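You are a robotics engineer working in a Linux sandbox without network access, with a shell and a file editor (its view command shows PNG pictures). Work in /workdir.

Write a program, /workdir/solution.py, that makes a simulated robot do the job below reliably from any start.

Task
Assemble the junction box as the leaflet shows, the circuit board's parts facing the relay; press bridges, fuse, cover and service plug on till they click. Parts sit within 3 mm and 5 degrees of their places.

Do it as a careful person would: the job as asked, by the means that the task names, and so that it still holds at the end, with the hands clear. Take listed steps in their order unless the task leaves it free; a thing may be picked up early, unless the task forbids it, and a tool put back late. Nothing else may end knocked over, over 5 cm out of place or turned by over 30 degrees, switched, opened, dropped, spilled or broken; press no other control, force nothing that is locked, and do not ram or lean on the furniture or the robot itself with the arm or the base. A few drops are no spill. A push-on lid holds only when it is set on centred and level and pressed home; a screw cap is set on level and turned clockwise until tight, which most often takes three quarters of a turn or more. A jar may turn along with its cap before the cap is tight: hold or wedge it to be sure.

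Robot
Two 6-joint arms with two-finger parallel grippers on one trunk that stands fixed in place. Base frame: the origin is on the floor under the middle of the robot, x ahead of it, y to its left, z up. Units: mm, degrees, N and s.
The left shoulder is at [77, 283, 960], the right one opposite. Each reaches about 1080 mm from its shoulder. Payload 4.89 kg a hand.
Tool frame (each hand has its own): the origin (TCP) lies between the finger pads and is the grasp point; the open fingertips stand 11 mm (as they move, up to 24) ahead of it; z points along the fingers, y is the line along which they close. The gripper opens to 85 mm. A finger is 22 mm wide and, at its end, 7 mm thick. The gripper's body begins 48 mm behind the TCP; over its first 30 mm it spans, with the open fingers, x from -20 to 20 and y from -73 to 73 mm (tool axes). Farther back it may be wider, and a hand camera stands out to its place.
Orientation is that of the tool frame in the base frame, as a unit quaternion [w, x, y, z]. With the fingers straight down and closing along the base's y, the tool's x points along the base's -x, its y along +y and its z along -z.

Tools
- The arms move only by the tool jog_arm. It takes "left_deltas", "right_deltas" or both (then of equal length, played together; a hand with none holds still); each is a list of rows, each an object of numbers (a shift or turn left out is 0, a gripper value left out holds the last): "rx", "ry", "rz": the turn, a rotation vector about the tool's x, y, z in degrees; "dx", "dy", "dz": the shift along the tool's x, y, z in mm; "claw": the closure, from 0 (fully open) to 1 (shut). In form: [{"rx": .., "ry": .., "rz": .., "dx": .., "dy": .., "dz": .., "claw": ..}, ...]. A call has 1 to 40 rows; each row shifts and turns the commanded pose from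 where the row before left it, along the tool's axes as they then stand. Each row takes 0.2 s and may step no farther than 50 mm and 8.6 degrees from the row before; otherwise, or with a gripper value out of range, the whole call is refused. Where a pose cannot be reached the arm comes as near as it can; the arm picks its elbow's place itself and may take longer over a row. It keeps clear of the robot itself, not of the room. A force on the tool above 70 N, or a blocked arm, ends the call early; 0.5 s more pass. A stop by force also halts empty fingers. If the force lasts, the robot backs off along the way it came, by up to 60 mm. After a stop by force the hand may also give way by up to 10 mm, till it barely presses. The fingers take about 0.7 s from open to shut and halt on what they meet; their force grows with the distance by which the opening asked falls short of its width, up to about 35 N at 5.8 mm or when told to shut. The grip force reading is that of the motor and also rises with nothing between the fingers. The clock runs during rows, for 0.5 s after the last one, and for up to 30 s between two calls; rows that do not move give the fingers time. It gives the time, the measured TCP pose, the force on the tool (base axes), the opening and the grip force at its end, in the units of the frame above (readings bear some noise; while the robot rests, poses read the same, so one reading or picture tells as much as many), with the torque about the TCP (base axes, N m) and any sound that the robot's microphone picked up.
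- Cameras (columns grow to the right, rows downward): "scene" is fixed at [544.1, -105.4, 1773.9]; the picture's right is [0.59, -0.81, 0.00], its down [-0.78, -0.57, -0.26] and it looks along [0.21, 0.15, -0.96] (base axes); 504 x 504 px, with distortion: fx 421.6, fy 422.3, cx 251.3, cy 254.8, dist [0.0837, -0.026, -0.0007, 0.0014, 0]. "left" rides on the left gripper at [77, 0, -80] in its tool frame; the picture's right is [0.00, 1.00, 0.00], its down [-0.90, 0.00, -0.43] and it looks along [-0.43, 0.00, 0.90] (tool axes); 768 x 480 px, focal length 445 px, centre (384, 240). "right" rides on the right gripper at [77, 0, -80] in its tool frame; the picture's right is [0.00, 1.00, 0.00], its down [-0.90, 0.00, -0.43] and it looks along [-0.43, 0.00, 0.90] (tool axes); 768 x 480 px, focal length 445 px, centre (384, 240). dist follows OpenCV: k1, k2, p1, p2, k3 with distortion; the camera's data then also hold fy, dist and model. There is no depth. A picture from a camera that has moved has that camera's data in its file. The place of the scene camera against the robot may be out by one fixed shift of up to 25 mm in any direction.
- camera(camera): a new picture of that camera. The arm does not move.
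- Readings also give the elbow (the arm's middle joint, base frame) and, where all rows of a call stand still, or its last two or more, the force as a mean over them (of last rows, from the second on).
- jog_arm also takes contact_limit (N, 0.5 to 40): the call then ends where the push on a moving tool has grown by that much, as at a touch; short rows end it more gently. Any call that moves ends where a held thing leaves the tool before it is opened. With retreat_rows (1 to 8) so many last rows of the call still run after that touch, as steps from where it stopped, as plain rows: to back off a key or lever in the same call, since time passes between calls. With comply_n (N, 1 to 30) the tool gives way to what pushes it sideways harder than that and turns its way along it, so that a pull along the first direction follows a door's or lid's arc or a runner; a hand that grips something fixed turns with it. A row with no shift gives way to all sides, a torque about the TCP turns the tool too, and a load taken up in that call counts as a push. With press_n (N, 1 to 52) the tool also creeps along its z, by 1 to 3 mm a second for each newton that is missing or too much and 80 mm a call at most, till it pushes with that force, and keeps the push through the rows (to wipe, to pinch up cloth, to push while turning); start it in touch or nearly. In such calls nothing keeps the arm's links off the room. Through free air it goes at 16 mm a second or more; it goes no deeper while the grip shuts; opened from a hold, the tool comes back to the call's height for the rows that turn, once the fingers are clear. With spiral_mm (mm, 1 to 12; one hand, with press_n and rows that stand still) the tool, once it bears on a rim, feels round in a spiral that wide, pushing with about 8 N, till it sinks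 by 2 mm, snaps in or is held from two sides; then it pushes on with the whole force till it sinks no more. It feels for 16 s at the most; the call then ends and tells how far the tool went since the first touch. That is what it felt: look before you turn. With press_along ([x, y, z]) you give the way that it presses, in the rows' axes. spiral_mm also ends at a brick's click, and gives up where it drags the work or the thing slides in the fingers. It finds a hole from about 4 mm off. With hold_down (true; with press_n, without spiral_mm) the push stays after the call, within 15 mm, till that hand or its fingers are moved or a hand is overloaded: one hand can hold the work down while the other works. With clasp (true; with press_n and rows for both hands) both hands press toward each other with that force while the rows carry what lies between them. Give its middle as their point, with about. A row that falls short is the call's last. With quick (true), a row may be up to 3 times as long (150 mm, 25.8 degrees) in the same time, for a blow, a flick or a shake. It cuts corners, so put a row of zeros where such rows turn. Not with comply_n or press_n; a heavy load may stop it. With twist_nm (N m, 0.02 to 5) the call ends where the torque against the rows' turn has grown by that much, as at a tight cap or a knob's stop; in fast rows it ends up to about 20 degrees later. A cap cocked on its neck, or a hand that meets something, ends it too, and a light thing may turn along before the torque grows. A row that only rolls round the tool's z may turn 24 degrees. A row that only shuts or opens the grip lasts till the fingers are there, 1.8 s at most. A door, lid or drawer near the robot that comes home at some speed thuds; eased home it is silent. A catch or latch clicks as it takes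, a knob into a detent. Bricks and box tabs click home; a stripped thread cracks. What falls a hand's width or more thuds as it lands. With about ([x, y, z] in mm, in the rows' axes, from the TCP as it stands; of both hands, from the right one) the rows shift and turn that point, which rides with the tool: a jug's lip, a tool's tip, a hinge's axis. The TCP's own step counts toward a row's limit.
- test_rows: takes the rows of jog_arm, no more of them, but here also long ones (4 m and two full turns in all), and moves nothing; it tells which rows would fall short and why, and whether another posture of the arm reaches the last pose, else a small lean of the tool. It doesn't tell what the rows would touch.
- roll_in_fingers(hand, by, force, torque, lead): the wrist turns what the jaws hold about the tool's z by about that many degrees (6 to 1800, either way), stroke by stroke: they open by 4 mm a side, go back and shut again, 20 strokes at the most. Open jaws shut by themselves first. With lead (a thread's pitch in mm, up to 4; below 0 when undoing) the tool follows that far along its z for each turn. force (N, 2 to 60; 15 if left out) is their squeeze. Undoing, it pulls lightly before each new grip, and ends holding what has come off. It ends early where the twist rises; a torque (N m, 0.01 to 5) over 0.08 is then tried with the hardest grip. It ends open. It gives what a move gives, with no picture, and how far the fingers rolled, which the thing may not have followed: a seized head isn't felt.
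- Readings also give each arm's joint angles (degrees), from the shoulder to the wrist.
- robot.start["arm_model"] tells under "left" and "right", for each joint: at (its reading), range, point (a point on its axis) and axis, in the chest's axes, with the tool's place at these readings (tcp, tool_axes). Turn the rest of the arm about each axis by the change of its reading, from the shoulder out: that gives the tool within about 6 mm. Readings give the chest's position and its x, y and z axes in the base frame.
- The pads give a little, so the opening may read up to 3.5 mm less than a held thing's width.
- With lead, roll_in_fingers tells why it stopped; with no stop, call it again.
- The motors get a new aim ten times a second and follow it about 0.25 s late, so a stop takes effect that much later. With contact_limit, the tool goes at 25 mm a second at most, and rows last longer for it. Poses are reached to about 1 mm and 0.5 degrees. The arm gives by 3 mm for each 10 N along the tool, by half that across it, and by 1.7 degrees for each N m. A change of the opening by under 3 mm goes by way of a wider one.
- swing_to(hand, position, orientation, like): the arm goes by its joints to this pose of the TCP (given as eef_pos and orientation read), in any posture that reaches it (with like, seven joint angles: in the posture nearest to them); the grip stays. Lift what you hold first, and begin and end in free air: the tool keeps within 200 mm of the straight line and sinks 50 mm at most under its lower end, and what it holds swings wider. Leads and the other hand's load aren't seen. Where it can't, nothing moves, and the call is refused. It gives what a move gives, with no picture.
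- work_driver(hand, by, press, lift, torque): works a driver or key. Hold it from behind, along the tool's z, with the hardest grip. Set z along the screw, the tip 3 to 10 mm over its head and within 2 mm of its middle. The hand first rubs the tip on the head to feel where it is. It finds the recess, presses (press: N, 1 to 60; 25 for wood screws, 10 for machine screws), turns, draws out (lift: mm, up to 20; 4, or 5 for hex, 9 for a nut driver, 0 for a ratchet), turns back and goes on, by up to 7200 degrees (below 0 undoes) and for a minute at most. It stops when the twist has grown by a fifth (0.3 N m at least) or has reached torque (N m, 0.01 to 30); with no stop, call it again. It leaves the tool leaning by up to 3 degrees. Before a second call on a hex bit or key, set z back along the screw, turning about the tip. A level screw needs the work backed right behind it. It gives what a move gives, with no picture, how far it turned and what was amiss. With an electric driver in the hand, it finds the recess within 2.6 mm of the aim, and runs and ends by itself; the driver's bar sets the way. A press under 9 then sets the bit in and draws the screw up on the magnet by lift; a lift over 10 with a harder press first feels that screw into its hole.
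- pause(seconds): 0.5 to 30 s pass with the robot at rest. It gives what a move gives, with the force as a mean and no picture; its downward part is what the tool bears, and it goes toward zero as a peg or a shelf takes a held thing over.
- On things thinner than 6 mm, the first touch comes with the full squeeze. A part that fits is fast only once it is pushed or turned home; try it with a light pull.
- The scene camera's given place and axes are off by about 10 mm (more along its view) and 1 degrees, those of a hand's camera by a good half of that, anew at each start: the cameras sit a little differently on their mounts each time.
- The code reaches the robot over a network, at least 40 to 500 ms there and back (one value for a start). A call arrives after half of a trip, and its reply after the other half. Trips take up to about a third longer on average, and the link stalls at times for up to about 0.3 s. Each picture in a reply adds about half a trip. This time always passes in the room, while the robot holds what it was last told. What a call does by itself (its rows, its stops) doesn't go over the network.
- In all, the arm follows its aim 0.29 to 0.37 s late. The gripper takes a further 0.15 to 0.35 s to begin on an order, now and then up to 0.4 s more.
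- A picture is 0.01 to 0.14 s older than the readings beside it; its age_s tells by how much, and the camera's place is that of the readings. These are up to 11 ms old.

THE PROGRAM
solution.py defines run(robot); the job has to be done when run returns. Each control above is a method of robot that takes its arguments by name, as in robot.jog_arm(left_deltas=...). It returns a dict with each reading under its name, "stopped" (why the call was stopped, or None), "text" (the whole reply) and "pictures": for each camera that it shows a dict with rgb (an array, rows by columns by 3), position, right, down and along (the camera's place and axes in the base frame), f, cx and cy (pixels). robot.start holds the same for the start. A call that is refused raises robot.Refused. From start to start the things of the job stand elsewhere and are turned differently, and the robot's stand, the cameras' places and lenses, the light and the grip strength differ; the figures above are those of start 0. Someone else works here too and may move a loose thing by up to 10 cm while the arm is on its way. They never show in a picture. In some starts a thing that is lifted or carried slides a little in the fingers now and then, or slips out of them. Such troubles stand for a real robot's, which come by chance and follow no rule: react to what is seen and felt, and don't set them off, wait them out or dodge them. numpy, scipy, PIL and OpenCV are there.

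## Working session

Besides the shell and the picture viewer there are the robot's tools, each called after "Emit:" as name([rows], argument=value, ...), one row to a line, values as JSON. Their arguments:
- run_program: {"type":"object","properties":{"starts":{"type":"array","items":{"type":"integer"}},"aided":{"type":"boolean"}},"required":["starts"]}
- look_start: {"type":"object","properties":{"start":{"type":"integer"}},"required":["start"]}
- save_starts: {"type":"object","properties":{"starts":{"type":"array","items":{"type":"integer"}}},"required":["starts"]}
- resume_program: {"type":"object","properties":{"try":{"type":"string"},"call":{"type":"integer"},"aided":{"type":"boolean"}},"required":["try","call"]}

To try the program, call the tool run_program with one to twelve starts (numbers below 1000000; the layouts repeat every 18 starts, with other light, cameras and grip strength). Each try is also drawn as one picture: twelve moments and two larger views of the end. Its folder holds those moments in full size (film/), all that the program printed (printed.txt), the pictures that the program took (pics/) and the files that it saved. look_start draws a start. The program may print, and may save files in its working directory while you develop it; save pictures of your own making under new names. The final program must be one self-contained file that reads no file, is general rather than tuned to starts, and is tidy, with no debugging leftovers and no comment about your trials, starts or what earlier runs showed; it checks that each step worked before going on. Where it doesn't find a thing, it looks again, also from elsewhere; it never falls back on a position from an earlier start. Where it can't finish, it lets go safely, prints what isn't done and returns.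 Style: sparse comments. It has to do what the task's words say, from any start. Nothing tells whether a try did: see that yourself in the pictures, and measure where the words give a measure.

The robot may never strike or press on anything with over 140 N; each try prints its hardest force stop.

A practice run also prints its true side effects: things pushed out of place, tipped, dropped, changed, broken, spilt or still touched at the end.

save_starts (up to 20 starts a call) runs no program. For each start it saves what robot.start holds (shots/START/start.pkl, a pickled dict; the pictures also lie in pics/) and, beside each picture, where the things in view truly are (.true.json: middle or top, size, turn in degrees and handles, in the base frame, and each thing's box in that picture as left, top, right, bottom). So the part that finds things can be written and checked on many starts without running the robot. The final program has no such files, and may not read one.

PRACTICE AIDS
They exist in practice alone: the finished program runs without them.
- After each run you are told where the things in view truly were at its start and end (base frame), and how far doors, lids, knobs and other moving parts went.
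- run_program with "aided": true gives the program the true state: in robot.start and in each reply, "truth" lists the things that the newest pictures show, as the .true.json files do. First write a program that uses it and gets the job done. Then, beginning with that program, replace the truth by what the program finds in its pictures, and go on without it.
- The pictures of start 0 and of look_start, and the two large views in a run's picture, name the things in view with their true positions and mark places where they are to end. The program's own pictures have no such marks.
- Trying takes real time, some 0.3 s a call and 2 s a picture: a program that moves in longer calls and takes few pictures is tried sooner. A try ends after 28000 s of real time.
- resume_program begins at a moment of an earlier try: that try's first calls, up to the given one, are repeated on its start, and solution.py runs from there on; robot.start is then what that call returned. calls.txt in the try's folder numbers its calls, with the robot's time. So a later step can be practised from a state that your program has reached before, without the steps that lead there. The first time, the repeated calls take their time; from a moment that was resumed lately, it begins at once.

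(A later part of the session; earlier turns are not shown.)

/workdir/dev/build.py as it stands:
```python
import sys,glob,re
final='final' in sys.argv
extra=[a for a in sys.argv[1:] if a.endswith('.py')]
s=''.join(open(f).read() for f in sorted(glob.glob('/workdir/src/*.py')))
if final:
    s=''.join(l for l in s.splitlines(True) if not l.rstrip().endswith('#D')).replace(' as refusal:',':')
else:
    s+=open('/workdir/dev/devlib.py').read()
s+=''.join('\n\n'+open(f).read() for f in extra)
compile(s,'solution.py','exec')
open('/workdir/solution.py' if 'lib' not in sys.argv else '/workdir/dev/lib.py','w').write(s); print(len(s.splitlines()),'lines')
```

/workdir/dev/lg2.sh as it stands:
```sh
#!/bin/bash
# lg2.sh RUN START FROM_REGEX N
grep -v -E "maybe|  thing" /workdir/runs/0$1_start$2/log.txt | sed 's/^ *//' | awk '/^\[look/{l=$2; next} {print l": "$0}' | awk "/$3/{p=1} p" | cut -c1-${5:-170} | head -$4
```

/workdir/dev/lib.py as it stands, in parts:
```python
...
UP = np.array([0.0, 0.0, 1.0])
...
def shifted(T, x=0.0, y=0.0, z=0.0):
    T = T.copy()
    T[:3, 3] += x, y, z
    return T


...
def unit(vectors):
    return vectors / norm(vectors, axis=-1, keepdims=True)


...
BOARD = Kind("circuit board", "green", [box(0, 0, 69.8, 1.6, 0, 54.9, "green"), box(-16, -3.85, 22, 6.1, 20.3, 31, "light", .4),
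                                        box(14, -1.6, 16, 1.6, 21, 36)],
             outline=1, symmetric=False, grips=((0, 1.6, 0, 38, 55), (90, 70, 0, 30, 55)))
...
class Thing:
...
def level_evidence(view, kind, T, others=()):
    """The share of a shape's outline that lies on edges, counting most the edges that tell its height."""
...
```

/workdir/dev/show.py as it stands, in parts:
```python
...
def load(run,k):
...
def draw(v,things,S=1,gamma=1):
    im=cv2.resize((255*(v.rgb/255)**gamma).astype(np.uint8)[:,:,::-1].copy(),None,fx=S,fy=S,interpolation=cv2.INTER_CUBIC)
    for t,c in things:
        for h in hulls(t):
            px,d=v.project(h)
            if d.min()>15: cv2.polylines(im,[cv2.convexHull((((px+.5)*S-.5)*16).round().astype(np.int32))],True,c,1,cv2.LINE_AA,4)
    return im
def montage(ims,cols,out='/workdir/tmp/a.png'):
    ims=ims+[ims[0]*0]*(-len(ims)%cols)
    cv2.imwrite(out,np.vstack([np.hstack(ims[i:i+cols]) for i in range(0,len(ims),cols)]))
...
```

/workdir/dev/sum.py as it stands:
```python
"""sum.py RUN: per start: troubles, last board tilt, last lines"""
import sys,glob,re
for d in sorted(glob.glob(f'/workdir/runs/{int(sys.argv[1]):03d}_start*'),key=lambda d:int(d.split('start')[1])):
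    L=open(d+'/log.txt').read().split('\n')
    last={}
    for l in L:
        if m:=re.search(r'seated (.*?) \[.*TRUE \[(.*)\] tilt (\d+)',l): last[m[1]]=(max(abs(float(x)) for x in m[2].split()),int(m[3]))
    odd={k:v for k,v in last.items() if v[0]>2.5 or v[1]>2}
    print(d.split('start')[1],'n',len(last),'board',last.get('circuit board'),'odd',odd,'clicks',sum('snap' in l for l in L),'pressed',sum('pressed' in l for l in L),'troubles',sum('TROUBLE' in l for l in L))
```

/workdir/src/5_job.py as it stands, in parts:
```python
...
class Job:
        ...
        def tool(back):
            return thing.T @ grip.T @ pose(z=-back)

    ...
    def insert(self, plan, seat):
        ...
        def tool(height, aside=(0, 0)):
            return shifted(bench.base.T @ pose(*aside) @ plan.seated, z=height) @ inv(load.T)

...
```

```bash
cd /workdir && dev/lg2.sh 39 318 '.' 50 190
```

```text
: resistor right grip 0 direct [ 889.8 -369.7  741.     5.5    0.     0. ]
0: measured [ 889.9 -369.5  741.     5.5    0.     0. ] share 0.67 moved [ 0.1  0.2  0.  -0.   0.   0. ]
0: measured [ 889.9 -369.5  741.     5.5    0.     0. ] share 0.67 moved [ 0.1  0.2  0.  -0.   0.   0. ]
1: measured [ 890.2 -369.3  741.     5.3    0.     0. ] share 0.9 moved [ 0.3  0.3  0.  -0.1  0.   0. ]
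1: measured [ 890.1 -369.3  741.     5.3    0.     0. ] share 0.83 moved [ 0.2  0.2  0.  -0.2  0.   0. ]
1: gap 18.1 force [-0.2  0.5  0.4] off [ 1.6  0.1 -0.4 -0.1 -0.  -0.2]
2: lifted None 18.1 [ 0.7  0.2 -0.9]
3: hold 0.5 0.68 [0.53] TRUE [-0.1  0.1 -0.5] tilt 0
4: hold 9.5 0.67 [0.] TRUE [ 0.1 -1.6 -9.7] tilt 2
4: hover base [-0.1 -0.4  0.  -0.1  0.   0. ] 1
4: TROUBLE the resistor has slid too far in the fingers
5: hold 0.0 0.69 [0.69] TRUE [ 0.1 -1.6 -0.1] tilt 2
6: hold 0.0 0.73 [0.73] TRUE [-0.8 -1.   0.4] tilt 2
6: set down [ 1.2  0.2  0.  -0.   0.  -0. ]
6: resistor right grip 0 direct [ 780.  -210.   741.   102.9    0.     0. ]
7: measured [ 778.9 -209.8  741.   103.     0.     0. ] share 0.68 moved [-0. -0.  0.  0.  0.  0.]
7: measured [ 778.9 -209.8  741.   103.     0.     0. ] share 0.68 moved [-0. -0.  0.  0.  0.  0.]
8: measured [ 779.1 -210.2  741.   103.     0.     0. ] share 0.9 moved [-0.4 -0.1  0.   0.   0.   0. ]
8: measured [ 779. -210.  741.  103.    0.    0.] share 0.79 moved [-0.2 -0.1  0.   0.   0.   0. ]
8: gap 18.0 force [-0.4  0.1  0.2] off [ 0.7 -0.3  0.2 -0.2 -0.2  0. ]
9: lifted None 18.0 [ 1.  -0.1 -0.6]
10: hold 0.5 0.62 [0.51] TRUE [ 0.2 -0.2 -0.6] tilt 0
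11: hold 0.5 0.66 [0.52] TRUE [ 0.6  0.1 -1.4] tilt 0
11: hover base [0.2 0.2 0.  0.  0.  0. ] 2
11: down [-0.3 -0.  -0.2 -0.1 -0.1  0. ] [-0.9 -0.9  6.2] 18.0  
12: base [ 0.2 -0.2  0.  -0.   0.   0. ] 3
13: base [ 0.  -0.1  0.  -0.   0.   0. ] 3
13: seated resistor [ 0.4 -0.   0.1 -0.1  0.   0.1] 0.71 TRUE [ 0.1  0.3 -1. ] tilt 0 2
13: rival [ 0.8  1.  -0.5 -0.3 -0.7  3.2] 0.76
13: relay right grip 0 direct [ 702.5 -189.   741.   145.5    0.     0. ]
14: measured [ 702.4 -189.3  741.   145.4    0.     0. ] share 1.0 moved [-0.  0.  0. -0.  0.  0.]
14: measured [ 702.4 -189.3  741.   145.4    0.     0. ] share 1.0 moved [-0.  0.  0. -0.  0.  0.]
15: measured [ 702.2 -189.3  741.   145.3    0.     0. ] share 1.0 moved [ 0.2  0.2  0.  -0.1  0.   0. ]
15: measured [ 702.2 -189.2  741.   145.4    0.     0. ] share 0.98 moved [0.2 0.1 0.  0.  0.  0. ]
15: gap 24.3 force [-0.2  0.2  0.1] off [-0.4  0.8 -0.5 -0.1 -0.2 -0.2]
16: lifted None 24.3 [ 0.2  0.5 -1.4]
17: hold 0.0 0.99 [0.99] TRUE [ 0.3 -0.7 -0.4] tilt 0
18: hold 0.0 0.88 [0.88] TRUE [ 1.  -0.1 -1. ] tilt 0
18: hover base [-0.2  0.1  0.  -0.   0.   0. ] 1
18: down [-0.2 -0.5 -0.3  0.2  0.1  0. ] [-1.  -1.3  5.9] 24.3  
19: base [ 0.  -0.1  0.   0.   0.   0. ] 3
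20: base [0.3 0.1 0.  0.  0.  0. ] 3
20: seated relay [-0.1 -0.6  0.1 -0.1  0.   0.1] 0.73 TRUE [-0.1  0.1 -1. ] tilt 0 2
20: rival [-0.4 -1.   0.1 -0.   0.5 -0.4] 0.72
23: board 0.85 [923.4 260.1 745.   74.6   0.   -3.3]
23: way round [0. 0. 1. 0.]
23: circuit board left grip 0 direct [ 923.4  260.1  745.  -105.4   -0.     3.3]
24: measured [ 923.   260.4  745.  -105.4    0.     1.2] share 0.78 moved [-0.2 -0.5 -0.   0.   0.  -2. ]
24: measured [ 923.6  260.1  744.9 -105.4    0.1    3.4] share 0.78 moved [-0.   0.2 -0.2  0.   0.1  0.2]
25: measured [ 923.   260.4  745.  -105.9    0.2    1.9] share 0.7 moved [-0.1 -0.7  0.2 -0.5  0.1 -1.5]
```

```bash
cd /workdir; rm -rf tmp/src_v3; cp -r src tmp/src_v3; python3 dev/build.py; df -h /workdir | tail -1
```

```text
2227 lines
/dev/vda        252G  7.9G   74G  10% /
```

Emit:
run_program(starts=[322,323,324,325,326,327,328,329,330,331,332,333], aided=true)

```text
start 322: the program ran to its end; ended at 769 s after 286 calls; force stops 0; side effects: none; picture: runs/040_start322/film.png
truly, at the start (base frame, mm): junction box base middle [771.0, -1.0, 775.0], turned -91.0 degrees; black contactor middle [855.0, -211.0, 766.0], turned 24.0 degrees; black contactor middle [768.0, -303.0, 766.0], turned 177.0 degrees; blue relay middle [765.0, -166.0, 757.0], turned 129.0 degrees; gold resistor middle [628.0, -63.0, 754.0], turned 95.0 degrees; green circuit board middle [912.0, 137.0, 771.0], turned -124.0 degrees; white fuse middle [913.0, 15.0, 755.0], turned 97.0 degrees; copper bridge middle [930.0, -289.0, 749.0], turned 81.0 degrees; copper bridge middle [690.0, -208.0, 749.0], turned -148.0 degrees; clear cover middle [765.0, 407.0, 783.0], turned 74.0 degrees; orange service plug middle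 [833.0, 212.0, 765.0], turned 86.0 degrees; board holder middle [916.0, 134.0, 748.0], turned -124.0 degrees
truly, at the end (base frame, mm): junction box base middle [770.0, -1.0, 775.0], turned -91.0 degrees; black contactor middle [805.0, -77.0, 774.0], turned 89.0 degrees; black contactor middle [807.0, 74.0, 774.0], turned -91.0 degrees; blue relay middle [727.0, -8.0, 765.0], turned 89.0 degrees; gold resistor middle [725.0, -76.0, 762.0], turned 89.0 degrees; green circuit board middle [761.0, -2.0, 775.0], turned -91.0 degrees; white fuse middle [728.0, 70.0, 775.0], turned 89.0 degrees; copper bridge middle [805.0, -47.0, 800.0], turned 89.0 degrees; copper bridge middle [806.0, 44.0, 800.0], turned -91.0 degrees; clear cover middle [770.0, -1.0, 792.0], turned -91.0 degrees; orange service plug middle [805.0, -2.0, 815.0], turned 89.0 degrees
The junction box is assembled.

start 323: the program ran to its end; ended at 786 s after 287 calls; force stops 0; side effects: none; picture: runs/040_start323/film.png
truly, at the start (base frame, mm): junction box base middle [663.0, 59.0, 775.0], turned 2.0 degrees; black contactor middle [768.0, -87.0, 766.0], turned 18.0 degrees; black contactor middle [753.0, -360.0, 766.0], turned -3.0 degrees; blue relay middle [646.0, -87.0, 757.0], turned 113.0 degrees; gold resistor middle [597.0, -256.0, 754.0], turned 9.0 degrees; green circuit board middle [889.0, 240.0, 771.0], turned -88.0 degrees; white fuse middle [709.0, -196.0, 755.0], turned -123.0 degrees; copper bridge middle [844.0, -292.0, 749.0], turned -126.0 degrees; copper bridge middle [631.0, -146.0, 749.0], turned -38.0 degrees; clear cover middle [628.0, 336.0, 783.0], turned -87.0 degrees; orange service plug middle [501.0, 12.0, 765.0], turned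 89.0 degrees
truly, at the end (base frame, mm): junction box base middle [664.0, 58.0, 775.0], turned 2.0 degrees; black contactor middle [587.0, 90.0, 774.0], turned 2.0 degrees; black contactor middle [737.0, 95.0, 774.0], turned 2.0 degrees; blue relay middle [674.0, 14.0, 765.0], turned -178.0 degrees; gold resistor middle [740.0, 17.0, 762.0], turned 2.0 degrees; green circuit board middle [665.0, 49.0, 775.0], turned 2.0 degrees; white fuse middle [596.0, 12.0, 775.0], turned -178.0 degrees; copper bridge middle [708.0, 95.0, 800.0], turned -178.0 degrees; copper bridge middle [617.0, 91.0, 800.0], turned 2.0 degrees; clear cover middle [664.0, 58.0, 792.0], turned 2.0 degrees; orange service plug middle [662.0, 93.0, 815.0], turned -178.0 degrees
The junction box is assembled.

start 324: the program ran to its end; ended at 919 s after 329 calls; force stops 0; side effects: none; picture: runs/040_start324/film.png
truly, at the start (base frame, mm): junction box base middle [845.0, 146.0, 775.0], turned -99.0 degrees; black contactor middle [951.0, -40.0, 766.0], turned -104.0 degrees; black contactor middle [694.0, -211.0, 766.0], turned -86.0 degrees; blue relay middle [868.0, -107.0, 757.0], turned 176.0 degrees; gold resistor middle [1015.0, -11.0, 754.0], turned 151.0 degrees; green circuit board middle [965.0, 422.0, 771.0], turned -87.0 degrees; white fuse middle [688.0, 28.0, 755.0], turned 47.0 degrees; copper bridge middle [844.0, -272.0, 749.0], turned -86.0 degrees; copper bridge middle [718.0, -90.0, 749.0], turned -149.0 degrees; clear cover middle [834.0, 461.0, 783.0], turned -81.0 degrees; orange service plug middle [693.0, 353.0, 765.0], turned -20.0 degrees
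truly, at the end (base frame, mm): junction box base middle [845.0, 146.0, 775.0], turned -99.0 degrees; black contactor middle [868.0, 67.0, 774.0], turned -99.0 degrees; black contactor middle [890.0, 215.0, 774.0], turned -99.0 degrees; blue relay middle [800.0, 146.0, 765.0], turned -98.0 degrees; gold resistor middle [790.0, 79.0, 762.0], turned 82.0 degrees; green circuit board middle [836.0, 148.0, 775.0], turned -99.0 degrees; white fuse middle [812.0, 222.0, 775.0], turned 81.0 degrees; copper bridge middle [872.0, 96.0, 800.0], turned -98.0 degrees; copper bridge middle [886.0, 186.0, 800.0], turned -99.0 degrees; clear cover middle [845.0, 146.0, 792.0], turned -98.0 degrees; orange service plug middle [879.0, 141.0, 815.0], turned -99.0 degrees
Mishap: the left arm was stopped on its way
The junction box is assembled.

start 325: the program ran to its end; ended at 738 s after 278 calls; force stops 0; side effects: none; picture: runs/040_start325/film.png
truly, at the start (base frame, mm): junction box base middle [786.0, 34.0, 775.0], turned 10.0 degrees; black contactor middle [725.0, -294.0, 766.0], turned 169.0 degrees; black contactor middle [726.0, -219.0, 766.0], turned 75.0 degrees; blue relay middle [592.0, -1.0, 757.0], turned 122.0 degrees; gold resistor middle [783.0, -205.0, 754.0], turned -102.0 degrees; green circuit board middle [907.0, 208.0, 771.0], turned -89.0 degrees; white fuse middle [796.0, -117.0, 755.0], turned -13.0 degrees; copper bridge middle [646.0, -271.0, 749.0], turned 67.0 degrees; copper bridge middle [921.0, -183.0, 749.0], turned -91.0 degrees; clear cover middle [746.0, 312.0, 783.0], turned -88.0 degrees; orange service plug middle [600.0, 166.0, 765.0], turned -161.0 degrees
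truly, at the end (base frame, mm): junction box base middle [786.0, 35.0, 775.0], turned 10.0 degrees; black contactor middle [706.0, 58.0, 774.0], turned -170.0 degrees; black contactor middle [854.0, 82.0, 774.0], turned 10.0 degrees; blue relay middle [801.0, -7.0, 765.0], turned -171.0 degrees; gold resistor middle [868.0, 5.0, 762.0], turned -170.0 degrees; green circuit board middle [788.0, 26.0, 775.0], turned 10.0 degrees; white fuse middle [724.0, -20.0, 775.0], turned 10.0 degrees; copper bridge middle [736.0, 62.0, 800.0], turned 9.0 degrees; copper bridge middle [825.0, 77.0, 800.0], turned -170.0 degrees; clear cover middle [786.0, 35.0, 792.0], turned 10.0 degrees; orange service plug middle [780.0, 70.0, 815.0], turned -170.0 degrees
The junction box is assembled.

start 326: the program ran to its end; ended at 731 s after 282 calls; force stops 0; side effects: none; picture: runs/040_start326/film.png
truly, at the start (base frame, mm): junction box base middle [659.0, 78.0, 775.0], turned -92.0 degrees; black contactor middle [629.0, -270.0, 766.0], turned 111.0 degrees; black contactor middle [632.0, -152.0, 766.0], turned 87.0 degrees; blue relay middle [462.0, 64.0, 757.0], turned 46.0 degrees; gold resistor middle [541.0, -298.0, 754.0], turned 16.0 degrees; green circuit board middle [786.0, 358.0, 771.0], turned -124.0 degrees; white fuse middle [482.0, -38.0, 755.0], turned 23.0 degrees; copper bridge middle [703.0, -189.0, 749.0], turned 59.0 degrees; copper bridge middle [482.0, -170.0, 749.0], turned 28.0 degrees; clear cover middle [568.0, 375.0, 783.0], turned -177.0 degrees; orange service plug middle [482.0, 137.0, 765.0], turned -67.0 degrees; board holder middle [790.0, 355.0, 748.0], turned -124.0 degrees; leaflet middle [936.0, -18.0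, 873.0], turned -93.0 degrees
truly, at the end (base frame, mm): junction box base middle [658.0, 79.0, 775.0], turned -92.0 degrees; black contactor middle [691.0, 3.0, 774.0], turned 88.0 degrees; black contactor middle [696.0, 153.0, 774.0], turned 88.0 degrees; blue relay middle [614.0, 73.0, 765.0], turned 88.0 degrees; gold resistor middle [611.0, 6.0, 762.0], turned 88.0 degrees; green circuit board middle [649.0, 79.0, 775.0], turned -92.0 degrees; white fuse middle [617.0, 150.0, 775.0], turned 88.0 degrees; copper bridge middle [692.0, 32.0, 800.0], turned 88.0 degrees; copper bridge middle [695.0, 123.0, 800.0], turned 88.0 degrees; clear cover middle [658.0, 79.0, 792.0], turned -92.0 degrees; orange service plug middle [693.0, 78.0, 815.0], turned -92.0 degrees
The junction box is assembled.

start 327: the program ran to its end; ended at 801 s after 309 calls; force stops 0; side effects: none; picture: runs/040_start327/film.png
truly, at the start (base frame, mm): junction box base middle [635.0, 86.0, 775.0], turned 5.0 degrees; black contactor middle [668.0, -259.0, 766.0], turned 147.0 degrees; black contactor middle [705.0, -107.0, 766.0], turned -81.0 degrees; blue relay middle [830.0, -14.0, 757.0], turned 100.0 degrees; gold resistor middle [557.0, -162.0, 754.0], turned 128.0 degrees; green circuit board middle [839.0, 310.0, 771.0], turned -105.0 degrees; white fuse middle [743.0, -38.0, 755.0], turned 169.0 degrees; copper bridge middle [543.0, -235.0, 749.0], turned -33.0 degrees; copper bridge middle [604.0, -50.0, 749.0], turned 94.0 degrees; clear cover middle [685.0, 417.0, 783.0], turned -99.0 degrees; orange service plug middle [595.0, 224.0, 765.0], turned -69.0 degrees; board holder middle [843.0, 309.0, 748.0], turned -105.0 degrees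; leaflet middle [1005.0, 108.0, 873.0], turned -95.0 degrees
truly, at the end (base frame, mm): junction box base middle [635.0, 86.0, 775.0], turned 5.0 degrees; black contactor middle [557.0, 114.0, 774.0], turned -175.0 degrees; black contactor middle [707.0, 128.0, 774.0], turned 5.0 degrees; blue relay middle [647.0, 43.0, 765.0], turned -175.0 degrees; gold resistor middle [714.0, 49.0, 762.0], turned -175.0 degrees; green circuit board middle [636.0, 77.0, 775.0], turned 5.0 degrees; white fuse middle [569.0, 36.0, 775.0], turned -175.0 degrees; copper bridge middle [586.0, 117.0, 800.0], turned 5.0 degrees; copper bridge middle [677.0, 125.0, 800.0], turned -175.0 degrees; clear cover middle [635.0, 86.0, 792.0], turned 5.0 degrees; orange service plug middle [632.0, 121.0, 815.0], turned 5.0 degrees
Mishap: the contactor slipped out
The junction box is assembled.

start 328: the program ran to its end; ended at 885 s after 338 calls; force stops 0; side effects: none; picture: runs/040_start328/film.png
truly, at the start (base frame, mm): junction box base middle [810.0, 118.0, 775.0], turned -93.0 degrees; black contactor middle [783.0, -278.0, 766.0], turned 145.0 degrees; black contactor middle [942.0, -30.0, 766.0], turned 93.0 degrees; blue relay middle [741.0, -177.0, 757.0], turned -89.0 degrees; gold resistor middle [801.0, -349.0, 754.0], turned -28.0 degrees; green circuit board middle [927.0, 321.0, 771.0], turned -52.0 degrees; white fuse middle [810.0, -92.0, 755.0], turned 109.0 degrees; copper bridge middle [910.0, -188.0, 749.0], turned 108.0 degrees; copper bridge middle [706.0, -108.0, 749.0], turned -145.0 degrees; clear cover middle [721.0, 425.0, 783.0], turned -98.0 degrees; orange service plug middle [626.0, 184.0, 765.0], turned 91.0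 degrees; board holder middle [931.0, 324.0, 748.0], turned -52.0 degrees
truly, at the end (base frame, mm): junction box base middle [810.0, 118.0, 775.0], turned -93.0 degrees; black contactor middle [849.0, 190.0, 774.0], turned 87.0 degrees; black contactor middle [841.0, 41.0, 774.0], turned 87.0 degrees; blue relay middle [765.0, 112.0, 765.0], turned -93.0 degrees; gold resistor middle [761.0, 45.0, 762.0], turned 87.0 degrees; green circuit board middle [801.0, 118.0, 775.0], turned -93.0 degrees; white fuse middle [770.0, 190.0, 775.0], turned 87.0 degrees; copper bridge middle [842.0, 70.0, 800.0], turned 87.0 degrees; copper bridge middle [847.0, 161.0, 800.0], turned -93.0 degrees; clear cover middle [810.0, 118.0, 792.0], turned -93.0 degrees; orange service plug middle [845.0, 116.0, 815.0], turned 87.0 degrees
Mishap: the contactor slipped out
The junction box is assembled.

start 329: the program ran to its end; ended at 1045 s after 403 calls; force stops 0; side effects: none; picture: runs/040_start329/film.png
truly, at the start (base frame, mm): junction box base middle [710.0, 45.0, 775.0], turned -93.0 degrees; black contactor middle [562.0, 51.0, 766.0], turned 73.0 degrees; black contactor middle [843.0, 178.0, 766.0], turned -17.0 degrees; blue relay middle [644.0, -225.0, 757.0], turned 124.0 degrees; gold resistor middle [669.0, -304.0, 754.0], turned 176.0 degrees; green circuit board middle [873.0, 302.0, 771.0], turned -103.0 degrees; white fuse middle [563.0, 144.0, 755.0], turned -88.0 degrees; copper bridge middle [560.0, -180.0, 749.0], turned 149.0 degrees; copper bridge middle [564.0, -90.0, 749.0], turned 97.0 degrees; clear cover middle [751.0, 378.0, 783.0], turned -90.0 degrees; orange service plug middle [581.0, 394.0, 765.0],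 turned -179.0 degrees
truly, at the end (base frame, mm): junction box base middle [710.0, 46.0, 775.0], turned -93.0 degrees; black contactor middle [750.0, 119.0, 774.0], turned 87.0 degrees; black contactor middle [740.0, -31.0, 774.0], turned -93.0 degrees; blue relay middle [665.0, 41.0, 765.0], turned 87.0 degrees; gold resistor middle [661.0, -26.0, 762.0], turned -93.0 degrees; green circuit board middle [701.0, 47.0, 775.0], turned -93.0 degrees; white fuse middle [670.0, 118.0, 775.0], turned -93.0 degrees; copper bridge middle [742.0, -2.0, 800.0], turned 87.0 degrees; copper bridge middle [747.0, 89.0, 800.0], turned 87.0 degrees; clear cover middle [710.0, 46.0, 792.0], turned -93.0 degrees; orange service plug middle [745.0, 44.0, 815.0], turned 87.0 degrees
Mishap: the circuit board does not go in
Mishap: the circuit board slipped out
The junction box is assembled.

start 330: the program ran to its end; ended at 796 s after 297 calls; force stops 0; side effects: none; picture: runs/040_start330/film.png
truly, at the start (base frame, mm): junction box base middle [700.0, 109.0, 775.0], turned 175.0 degrees; black contactor middle [495.0, 113.0, 766.0], turned -174.0 degrees; black contactor middle [633.0, -124.0, 766.0], turned 5.0 degrees; blue relay middle [553.0, -14.0, 757.0], turned -158.0 degrees; gold resistor middle [541.0, -183.0, 754.0], turned -88.0 degrees; green circuit board middle [789.0, 265.0, 771.0], turned -88.0 degrees; white fuse middle [762.0, -79.0, 755.0], turned -43.0 degrees; copper bridge middle [566.0, -71.0, 749.0], turned -4.0 degrees; copper bridge middle [730.0, -197.0, 749.0], turned 118.0 degrees; clear cover middle [625.0, 389.0, 783.0], turned 59.0 degrees; orange service plug middle [802.0, 484.0, 765.0], turned -107.0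 degrees; board holder middle [794.0, 266.0, 748.0], turned -88.0 degrees; leaflet middle [960.0, 177.0, 873.0], turned -90.0 degrees
truly, at the end (base frame, mm): junction box base middle [700.0, 109.0, 775.0], turned 174.0 degrees; black contactor middle [771.0, 67.0, 774.0], turned 175.0 degrees; black contactor middle [623.0, 82.0, 774.0], turned -4.0 degrees; blue relay middle [697.0, 153.0, 765.0], turned 175.0 degrees; gold resistor middle [630.0, 160.0, 762.0], turned -5.0 degrees; green circuit board middle [702.0, 118.0, 775.0], turned 174.0 degrees; white fuse middle [774.0, 146.0, 775.0], turned -5.0 degrees; copper bridge middle [742.0, 70.0, 800.0], turned -5.0 degrees; copper bridge middle [652.0, 79.0, 800.0], turned 175.0 degrees; clear cover middle [700.0, 109.0, 792.0], turned 175.0 degrees; orange service plug middle [697.0, 74.0, 815.0], turned 175.0 degrees
Mishap: the circuit board slipped out
The junction box is assembled.

start 331: the program ran to its end; ended at 824 s after 314 calls; force stops 0; side effects: none; picture: runs/040_start331/film.png
truly, at the start (base frame, mm): junction box base middle [625.0, 50.0, 775.0], turned -90.0 degrees; black contactor middle [602.0, -282.0, 766.0], turned 12.0 degrees; black contactor middle [756.0, -115.0, 766.0], turned 18.0 degrees; blue relay middle [532.0, -175.0, 757.0], turned -69.0 degrees; gold resistor middle [796.0, 63.0, 754.0], turned 53.0 degrees; green circuit board middle [730.0, 339.0, 771.0], turned -80.0 degrees; white fuse middle [513.0, -263.0, 755.0], turned -101.0 degrees; copper bridge middle [686.0, -321.0, 749.0], turned 165.0 degrees; copper bridge middle [645.0, -160.0, 749.0], turned -111.0 degrees; clear cover middle [557.0, 362.0, 783.0], turned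 -74.0 degrees; orange service plug middle [470.0, 39.0, 765.0], turned 88.0 degrees; board holder middle [734.0, 340.0, 748.0], turned -80.0 degrees; leaflet middle [954.0, 97.0, 873.0], turned -92.0 degrees; safety goggles middle [960.0, 530.0, 777.0], turned -78.0 degrees
truly, at the end (base frame, mm): junction box base middle [623.0, 51.0, 775.0], turned -90.0 degrees; black contactor middle [657.0, 127.0, 774.0], turned 90.0 degrees; black contactor middle [657.0, -23.0, 774.0], turned 90.0 degrees; blue relay middle [578.0, 43.0, 765.0], turned -90.0 degrees; gold resistor middle [579.0, -24.0, 762.0], turned 90.0 degrees; green circuit board middle [613.0, 51.0, 775.0], turned -90.0 degrees; white fuse middle [579.0, 121.0, 775.0], turned -90.0 degrees; copper bridge middle [658.0, 6.0, 800.0], turned -90.0 degrees; copper bridge middle [658.0, 97.0, 800.0], turned -90.0 degrees; clear cover middle [623.0, 51.0, 792.0], turned -90.0 degrees; orange service plug middle [658.0, 51.0, 815.0], turned 90.0 degrees
Mishap: the contactor is not where it was
The junction box is assembled.

start 332: the program ran to its end; ended at 748 s after 276 calls; force stops 0; side effects: none; picture: runs/040_start332/film.png
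truly, at the start (base frame, mm): junction box base middle [750.0, -45.0, 775.0], turned -70.0 degrees; black contactor middle [951.0, -160.0, 766.0], turned -10.0 degrees; black contactor middle [808.0, -274.0, 766.0], turned 154.0 degrees; blue relay middle [957.0, -333.0, 757.0], turned 105.0 degrees; gold resistor middle [738.0, -453.0, 754.0], turned -88.0 degrees; green circuit board middle [929.0, 248.0, 771.0], turned -104.0 degrees; white fuse middle [726.0, -272.0, 755.0], turned 53.0 degrees; copper bridge middle [603.0, -136.0, 749.0], turned 81.0 degrees; copper bridge middle [616.0, -251.0, 749.0], turned -62.0 degrees; clear cover middle [775.0, 263.0, 783.0], turned -105.0 degrees; orange service plug middle [622.0, 275.0, 765.0], turned 30.0 degrees
truly, at the end (base frame, mm): junction box base middle [750.0, -45.0, 775.0], turned -70.0 degrees; black contactor middle [808.0, -102.0, 774.0], turned -69.0 degrees; black contactor middle [757.0, 38.0, 774.0], turned 110.0 degrees; blue relay middle [711.0, -67.0, 765.0], turned 110.0 degrees; gold resistor middle [734.0, -130.0, 762.0], turned -70.0 degrees; green circuit board middle [741.0, -47.0, 775.0], turned -70.0 degrees; white fuse middle [685.0, 6.0, 775.0], turned 110.0 degrees; copper bridge middle [767.0, 10.0, 800.0], turned 110.0 degrees; copper bridge middle [798.0, -75.0, 800.0], turned -70.0 degrees; clear cover middle [750.0, -45.0, 792.0], turned -70.0 degrees; orange service plug middle [783.0, -32.0, 815.0], turned -69.0 degrees
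The junction box is assembled.

start 333: the program ran to its end; ended at 773 s after 296 calls; force stops 0; side effects: none; picture: runs/040_start333/film.png
truly, at the start (base frame, mm): junction box base middle [692.0, 25.0, 775.0], turned 165.0 degrees; black contactor middle [712.0, -172.0, 766.0], turned -158.0 degrees; black contactor middle [831.0, -187.0, 766.0], turned -125.0 degrees; blue relay middle [516.0, -48.0, 757.0], turned 170.0 degrees; gold resistor middle [500.0, -240.0, 754.0], turned 95.0 degrees; green circuit board middle [805.0, 217.0, 771.0], turned -70.0 degrees; white fuse middle [622.0, 185.0, 755.0], turned 45.0 degrees; copper bridge middle [530.0, -170.0, 749.0], turned -121.0 degrees; copper bridge middle [713.0, -275.0, 749.0], turned -168.0 degrees; clear cover middle [659.0, 387.0, 783.0], turned -100.0 degrees; orange service plug middle [497.0, 66.0, 765.0], turned -85.0 degrees; board holder middle [810.0, 219.0, 748.0], turned -70.0 degrees
truly, at the end (base frame, mm): junction box base middle [692.0, 26.0, 775.0], turned 165.0 degrees; black contactor middle [756.0, -27.0, 774.0], turned 165.0 degrees; black contactor middle [610.0, 11.0, 774.0], turned 165.0 degrees; blue relay middle [695.0, 71.0, 765.0], turned 165.0 degrees; gold resistor middle [630.0, 88.0, 762.0], turned 166.0 degrees; green circuit board middle [694.0, 34.0, 775.0], turned 165.0 degrees; white fuse middle [770.0, 51.0, 775.0], turned -15.0 degrees; copper bridge middle [639.0, 3.0, 800.0], turned 165.0 degrees; copper bridge middle [727.0, -20.0, 800.0], turned 165.0 degrees; clear cover middle [692.0, 26.0, 792.0], turned 165.0 degrees; orange service plug middle [683.0, -8.0, 815.0], turned -15.0 degrees
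Mishap: the resistor is not where it was
The junction box is assembled.
```

```bash
cd /workdir; python3 dev/sum.py 40; for s in 322 323 324 325 326 327 328 329 330 331 332 333; do grep -h "seated" runs/040_start$s/log.txt | sed -E 's/ *seated (.*) \[.*\] ([0-9.]+) TRUE.* ([0-9]+)$/\2 \3 \1/' ; done | sort -n | head -12; dev/lg2.sh 40 329 'circuit board left grip' 75 170
```

```text
322 n 10 board (1.4, 1) odd {} clicks 5 pressed 0 troubles 0
323 n 10 board (1.9, 1) odd {} clicks 5 pressed 0 troubles 0
324 n 10 board (0.8, 1) odd {} clicks 5 pressed 0 troubles 1
325 n 10 board (1.7, 1) odd {} clicks 5 pressed 0 troubles 0
326 n 10 board (1.2, 1) odd {} clicks 5 pressed 0 troubles 0
327 n 10 board (1.2, 1) odd {} clicks 5 pressed 0 troubles 1
328 n 10 board (1.5, 1) odd {} clicks 5 pressed 0 troubles 1
329 n 10 board (1.0, 1) odd {} clicks 5 pressed 0 troubles 2
330 n 10 board (1.5, 1) odd {} clicks 5 pressed 0 troubles 1
331 n 10 board (2.0, 2) odd {} clicks 5 pressed 0 troubles 1
332 n 10 board (1.1, 1) odd {} clicks 5 pressed 0 troubles 0
333 n 10 board (1.5, 1) odd {} clicks 5 pressed 0 troubles 1
0.51 2 relay
0.51 2 relay
0.52 1 bridge at K2
0.54 1 bridge at K2
0.54 2 relay
0.58 2 resistor
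0.59 3 resistor
0.6 1 bridge at K1
0.61 2 bridge at K1
0.62 1 bridge at K1
0.64 1 bridge at K1
0.64 2 bridge at K1
67: circuit board left grip 0 direct [ 877.9  301.6  744.6 -102.9   -0.     3.4]
68: measured [ 877.3  301.8  744.6 -103.3    0.1    1.7] share 0.84 moved [-0.1 -0.6  0.  -0.4  0.  -1.7]
68: measured [ 877.8  301.7  743.2 -103.    -0.     2.6] share 0.8 moved [-0.1 -0.2 -1.4 -0.1 -0.  -0.9]
69: measured [ 877.5  301.3  743.5 -102.8    0.     3.4] share 0.72 moved [ 0.5 -0.2  0.4  0.2  0.   0.8]
69: measured [ 877.   301.7  743.2 -103.1   -0.1    1.7] share 0.71 moved [ 0.2 -0.8  0.  -0.1 -0.  -0.8]
69: gap 1.6 force [-0.3  0.   0.1] off [ 0.1 -0.6 -0.2  0.1 -0.2 -0. ]
70: lifted None 1.6 [ 0.1 -0.5 -1. ]
71: hold 0.0 0.77 [0.77] TRUE [ 0.4 -0.6  0.9] tilt 2
72: hold -3.5 0.84 [0.19] TRUE [ 0.3 -0.3 -6.7] tilt 1
72: hover base None 0
72: down [-0.5  0.1  9.7 -0.2  0.2  0.1] [0.3 0.7 0.5] 1.6 19 (left hand): the force on the tool ch 
73: hold 0.0 0.93 [0.93] TRUE [ 0.5 -1.2 -9.5] tilt 1
74: base [0.1 0.1 0.  0.  0.  0. ] 3
75: hold 0.0 0.83 [0.83] TRUE [ 0.4 -0.4 -9.7] tilt 1
75: hover base None 0
75: down [-0.7 -0.2  9.6  0.   0.3 -0.1] [0.3 0.2 0.4] 1.6 18 (left hand): the force on the tool ch 
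76: hold 0.0 0.94 [0.94] TRUE [ 0.4 -0.2 -9.4] tilt 1
77: base [ 0.1  0.1  0.  -0.   0.   0. ] 3
78: hold 0.0 0.83 [0.83] TRUE [ 0.3 -0.5 -9.4] tilt 1
78: hover base None 0
78: down [-0.4  0.9  9.9 -0.   0.3 -0.1] [0.5 0.5 1.2] 1.6 19 (left hand): the force on the tool ch 
79: hold 0.0 0.9 [0.9] TRUE [ 0.2 -0.9 -9.5] tilt 1
80: base [-0.2  0.2  0.  -0.   0.   0. ] 3
81: hold 0.0 0.86 [0.86] TRUE [  0.2  -0.7 -10. ] tilt 1
81: hover base None 0
81: down [-0.1 -0.5  9.9  0.1  0.2  0.1] [ 0.4 -0.9  2. ] 1.6 18 (left hand): the force on the tool ch 
82: hold 0.0 0.93 [0.93] TRUE [ 0.6 -0.9 -9.5] tilt 1
83: base [ 0.1  0.1  0.  -0.   0.   0. ] 3
84: hold 0.0 0.85 [0.85] TRUE [ 0.1 -0.4 -9.6] tilt 1
84: hover base None 0
84: down [ 2.   0.3 20.6  0.1  0.1  0. ] [-0.8 -0.7  1.3] 1.6 5 (left hand): the force on the tool cha 
85: hold 0.0 0.85 [0.85] TRUE [-0.2 -0.6 -9.3] tilt 1
86: base [-0.1 -0.   0.   0.   0.   0. ] 3
87: hold 0.0 0.86 [0.86] TRUE [-0.  -0.2 -9.4] tilt 1
87: hover base None 0
87: down [-1.2 -0.5 10.2  0.1 -0.3  0. ] [-0.3 -2.7  0.2] 1.6 18 (left hand): the force on the tool ch 
88: hold 0.0 0.94 [0.94] TRUE [ 0.6 -0.8 -9.7] tilt 1
89: base [ 0.  -0.3  0.   0.   0.   0. ] 3
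89: TROUBLE the circuit board does not go in
90: hold 5.0 0.74 [0.17] TRUE [  0.1  -0.4 -14.6] tilt 2
91: hold -0.5 0.79 [0.77] TRUE [ 0.8 -0.7 -9.5] tilt 2
91: set down [ 0.4 -0.4 10.3  0.  -0.2 -0.2]
92: base [-0.1 -0.   0.   0.   0.   0. ] 3
96: made out (array([ 646.66, -185.41,  742.7 ]), array([ 658.3, -160.5,  745.8,  -24.1,    8.5,   90.1]), 1.15) TRUE [([647.0, -186.0, 743.0], -24.0, 90)]
96: way round [0. 0. 0. 0.]
96: circuit board right grip 125.0 staged [ 658.3 -160.5  745.8  -24.1    8.5   90.1]
97: measured [ 658.3 -160.5  746.1  -24.1    8.8   90. ] share 0.94 moved [-0.   0.4 -0.1 -0.4 -0.  -0.1]
97: measured [ 658.3 -160.5  745.8  -24.1    8.5   90. ] share 0.93 moved [ 0.   0.  -0.  -0.   0.  -0.1]
98: measured [ 658.9 -160.8  745.8  -24.1    8.8   89.9] share 1.0 moved [ 0.6  0.1 -0.  -0.3  0.  -0.1]
98: measured [ 658.6 -160.6  746.1  -24.1    8.9   89.8] share 0.96 moved [ 0.2  0.4 -0.  -0.4 -0.  -0.2]
98: gap 54.9 force [-0.5 -0.7 -1.2] off [ 0.2 -0.2 -0.4  0.   0.1 -0. ]
99: lifted None 54.9 [-0.1 -0.4 -0.7]
100: hold 0.0 0.93 [0.93] TRUE [-0.1  0.3  0.1] tilt 91
100: TROUBLE the circuit board slipped out
101: base [-0.2  0.   0.  -0.   0.   0. ] 3
105: made out (array([ 632.84, -134.94,  742.69]), array([ 606.1, -128.6,  745.7,   77.6,    8.4,   89.9]), 0.99) TRUE [([633.0, -135.0, 743.0], 78.0, 90)]
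105: way round [0. 0. 0. 0.]
105: circuit board right grip 125.0 staged [ 606.1 -128.6  745.7   77.6    8.4   89.9]
106: measured [ 606.4 -128.7  746.3   77.8    8.3   90. ] share 0.97 moved [-0.1  0.6  0.3  0.1  0.1  0.1]
106: measured [ 606.3 -128.8  745.9   77.7    8.4   90.2] share 0.88 moved [-0.1  0.2  0.2 -0.1  0.1  0.2]
107: measured [ 606.1 -129.   746.2   77.7    8.4   90.1] share 0.97 moved [-0.3  0.3 -0.1  0.1 -0.  -0.1]
107: measured [ 606.2 -128.9  746.2   77.6    8.4   90.2] share 0.9 moved [-0.2  0.3 -0.1  0.  -0.1  0. ]
107: gap 54.8 force [-0.6  0.5  0.1] off [ 0.3  0.3 -0.5  0.   0.2 -0. ]
108: lifted None 54.8 [-0.6  0.  -0.8]
109: hold 0.0 0.99 [0.99] TRUE [ 1.1  0.  -0.1] tilt 90
113: offered 0.78 [-0.3 -0.1  0.7 -1.2  0.   0.6] TRUE [([760.0, -140.0, 825.0], 131.0, 30)]
113: way round [0.93 0.05 0.16 0.  ]
114: measured [ 748.  -151.1  802.8  131.     0.5   29.7] share 0.48 moved [-0.1 -0.6 -0.   0.2  0.  -0.7]
114: measured [ 747.6 -151.3  803.1  130.8    0.6   30.2] share 0.64 moved [-0.  -0.1 -0.  -0.   0.  -0.2]
115: measured [ 748.  -151.1  802.8  131.1    0.4   29.7] share 0.57 moved [-0.1 -0.4 -0.1  0.3  0.  -0.6]
115: measured [ 747.8 -151.2  803.   130.9    0.6   29.9] share 0.63 moved [-0.1 -0.2 -0.   0.1  0.1 -0.3]
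115: gap 1.4 force [-0.8 -0.4  0.7] off [-0.5  0.2  0.1 -0.2  0.   0.1]
117: hold 6.0 0.05 [0.04] TRUE [-0.1 -0.3 -3.3] tilt 4
117: hover base [ 0.3 -0.1  0.   0.   0.   0. ] 1
117: down [-1.   0.5  5.1 -0.1  0.2  0.1] [0.3 0.9 1.4] 1.4 24 (left hand): the force on the tool ch 
```

```bash
cd /workdir && grep -v -E "maybe|  thing" runs/040_start324/log.txt | grep -B12 -A14 "TROUBLE" | cut -c1-220; grep -v -E "maybe|  thing" runs/040_start330/log.txt | grep -B12 -A22 "TROUBLE" | cut -c1-220
```

```text
   hold 0.0 0.72 [0.72] TRUE [-0.1  0.1 -0.8] tilt 0
   hover base [ 0.  -0.1  0.   0.   0.   0. ] 1
   down [-0.5  0.1  8.8 -0.2  0.1  0.2] [ 0.5 -0.3 -1.6] 22.1 14 (left hand): the force on the tool ch 
      [look 57 at 507.4]
   hold 0.0 0.76 [0.76] TRUE [-0.3 -0.1 -0.2] tilt 0
   press 20 [-0.3 -0.1  1.8 -0.2  0.1  0.1] [ 2.  -0.3 -7.2] 22.1 12 (left hand): the force on the tool ch 
   press 30 [-0.3 -0.2  0.1 -0.2  0.  -0.2] [-4.7  1.8 23.8] 22.1  snap
      [look 58 at 527.1]
   base [-0.1 -0.3  0.  -0.   0.   0. ] 3
   seated fuse [ 0.3 -0.4  0.  -0.  -0.3 -0.8] 0.75 TRUE [ 0.3 -0.3 -0.5] tilt 0 1
resistor left grip 42 staged [1014.9   -9.9  740.5  150.9    0.     0. ]
   stopped  [ 0.2 -0.2 -0.2] 85.0 [-9.6 -1.7 11.5 -0.3 -0.3  0.1]
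TROUBLE the left arm was stopped on its way
resistor left grip 42 staged [1014.9   -9.9  740.5  150.9    0.     0. ]
      [look 59 at 540.1]
   measured [1015.6  -10.7  740.5  150.5    0.     0. ] share 0.85 moved [ 0.  0.  0. -0.  0.  0.]
   measured [1015.6  -10.7  740.5  150.5    0.     0. ] share 0.85 moved [ 0.  0.  0. -0.  0.  0.]
      [look 60 at 546.3]
   measured [1015.9  -10.7  740.5  150.2    0.     0. ] share 0.89 moved [-0.3 -0.1  0.  -0.3  0.   0. ]
   measured [1015.9  -10.7  740.5  150.3    0.     0. ] share 0.87 moved [-0.3 -0.1  0.  -0.2  0.   0. ]
   gap 18.2 force [-0.5  0.6 -0.3] off [-0.7  0.3  0.6 -0.1 -0.  -0.1]
      [look 61 at 550.9]
   lifted None 18.2 [ 0.2 -0.9  0.1]
      [look 62 at 553.5]
   hold 0.5 0.91 [0.91] TRUE [-0.9  0.1 -0.2] tilt 0
      [look 63 at 565.3]
   hold 0.5 0.92 [0.92] TRUE [-0.2  0.1 -0.6] tilt 0
   board 0.54 [794.5 265.7 745.1  93.    0.   -2.9]
   way round [0. 0. 1. 0.]
circuit board left grip 0 direct [794.5 265.7 745.1 -87.   -0.    2.9]
      [look 69 at 545.9]
   measured [794.4 265.5 745.  -87.4   0.    3. ] share 0.68 moved [ 0.2 -0.1 -0.  -0.4 -0.   0.1]
   measured [794.5 265.7 743.6 -87.1  -0.1   2.7] share 0.81 moved [ 0.  -0.1 -1.5 -0.1 -0.1 -0.2]
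      [look 70 at 552.3]
   measured [794.6 266.  743.8 -86.9  -0.    2.8] share 0.7 moved [-0.4  0.2  0.2  0.2  0.1  0.1]
   measured [794.5 265.8 743.5 -87.    0.1   2.7] share 0.79 moved [-0.1  0.  -0.1  0.1  0.2  0. ]
   gap 1.7 force [-0.4 -0.2  0.2] off [-0.8 -0.4  0.3 -0.2  0.1  0.1]
      [look 71 at 557.1]
   lifted None 0.1 [-0.1 -0.2  0.3]
TROUBLE the circuit board slipped out
      [look 72 at 568.6]
   base [-0.4  0.1  0.  -0.   0.   0. ] 3
      [look 73 at 572.5]
      [look 74 at 578.1]
      [look 75 at 587.0]
      [look 76 at 590.6]
   made out (array([790.1 , 264.74, 770.29]), array([795. , 265.2, 743.1, -86.3,   0.3,   4. ]), 0.82) TRUE [([789.0, 265.0, 771.0], -87.0, 5)]
   way round [1. 0. 0. 0.]
circuit board left grip 0 direct [795.  265.2 743.1 -86.3   0.3   4. ]
      [look 77 at 603.8]
   measured [794.8 265.5 743.3 -86.5   0.4   4.1] share 0.62 moved [-0.3 -0.2  0.2 -0.2  0.1  0.1]
   measured [795.  265.2 743.  -86.2   0.3   4. ] share 0.84 moved [ 0.  -0.  -0.1  0.1 -0.   0.1]
      [look 78 at 610.3]
   measured [795.  266.1 743.5 -85.9   0.4   4.2] share 0.64 moved [-0.9  0.1  0.4  0.3  0.1  0.2]
   measured [795.  265.1 743.  -86.1   0.2   4.1] share 0.77 moved [ 0.1 -0.  -0.1  0.2 -0.1  0.1]
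   gap 1.5 force [-0.5  1.1  0.5] off [-0.2 -0.   0.4  0.  -0.   0.1]
      [look 79 at 615.2]
   lifted None 1.5 [-0.2 -0.3  0. ]
      [look 80 at 617.8]
   hold -1.5 0.68 [0.66] TRUE [-1.2 -0.2  1.3] tilt 4
      [look 81 at 627.9]
   hold -2.5 0.45 [0.44] TRUE [-0.   0.4  1. ] tilt 0
```

```bash
cd /workdir && python3 dev/build.py lib && python3 - <<'E'
import sys; sys.path.insert(0,'dev')
from show import *
ims=[]
for k in (70,71,72,73):
    v=load('40.329',k); h=load('40.329',71).held
    im=draw(v,[(Thing(h.kind,v.tool@h.T),(255,0,255))] if k in (71,72) else [],3,.8)[560:1440,800:1500].copy()
    cv2.putText(im,str(k),(5,22),0,.7,(0,0,255),2); ims.append(im)
    if k in (71,72):
        down=unit(v.tool[:3,1]*v.tool[2,1]-UP)
        print([ (float(s),round(float(level_evidence(v,BOARD,shifted(v.tool@h.T,*s*down))),2)) for s in np.arange(-6,14,1)])
montage(ims,4)
E
```

```text
2227 lines
[(-6.0, 0.12), (-5.0, 0.13), (-4.0, 0.13), (-3.0, 0.14), (-2.0, 0.47), (-1.0, 0.78), (0.0, 0.65), (1.0, 0.31), (2.0, 0.16), (3.0, 0.15), (4.0, 0.15), (5.0, 0.11), (6.0, 0.16), (7.0, 0.23), (8.0, 0.13), (9.0, 0.08), (10.0, 0.28), (11.0, 0.35), (12.0, 0.11), (13.0, 0.05)]
[(-6.0, 0.18), (-5.0, 0.64), (-4.0, 0.81), (-3.0, 0.39), (-2.0, 0.31), (-1.0, 0.26), (0.0, 0.11), (1.0, 0.12), (2.0, 0.31), (3.0, 0.36), (4.0, 0.35), (5.0, 0.65), (6.0, 0.91), (7.0, 0.39), (8.0, 0.15), (9.0, 0.05), (10.0, 0.14), (11.0, 0.25), (12.0, 0.07), (13.0, 0.04)]
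```

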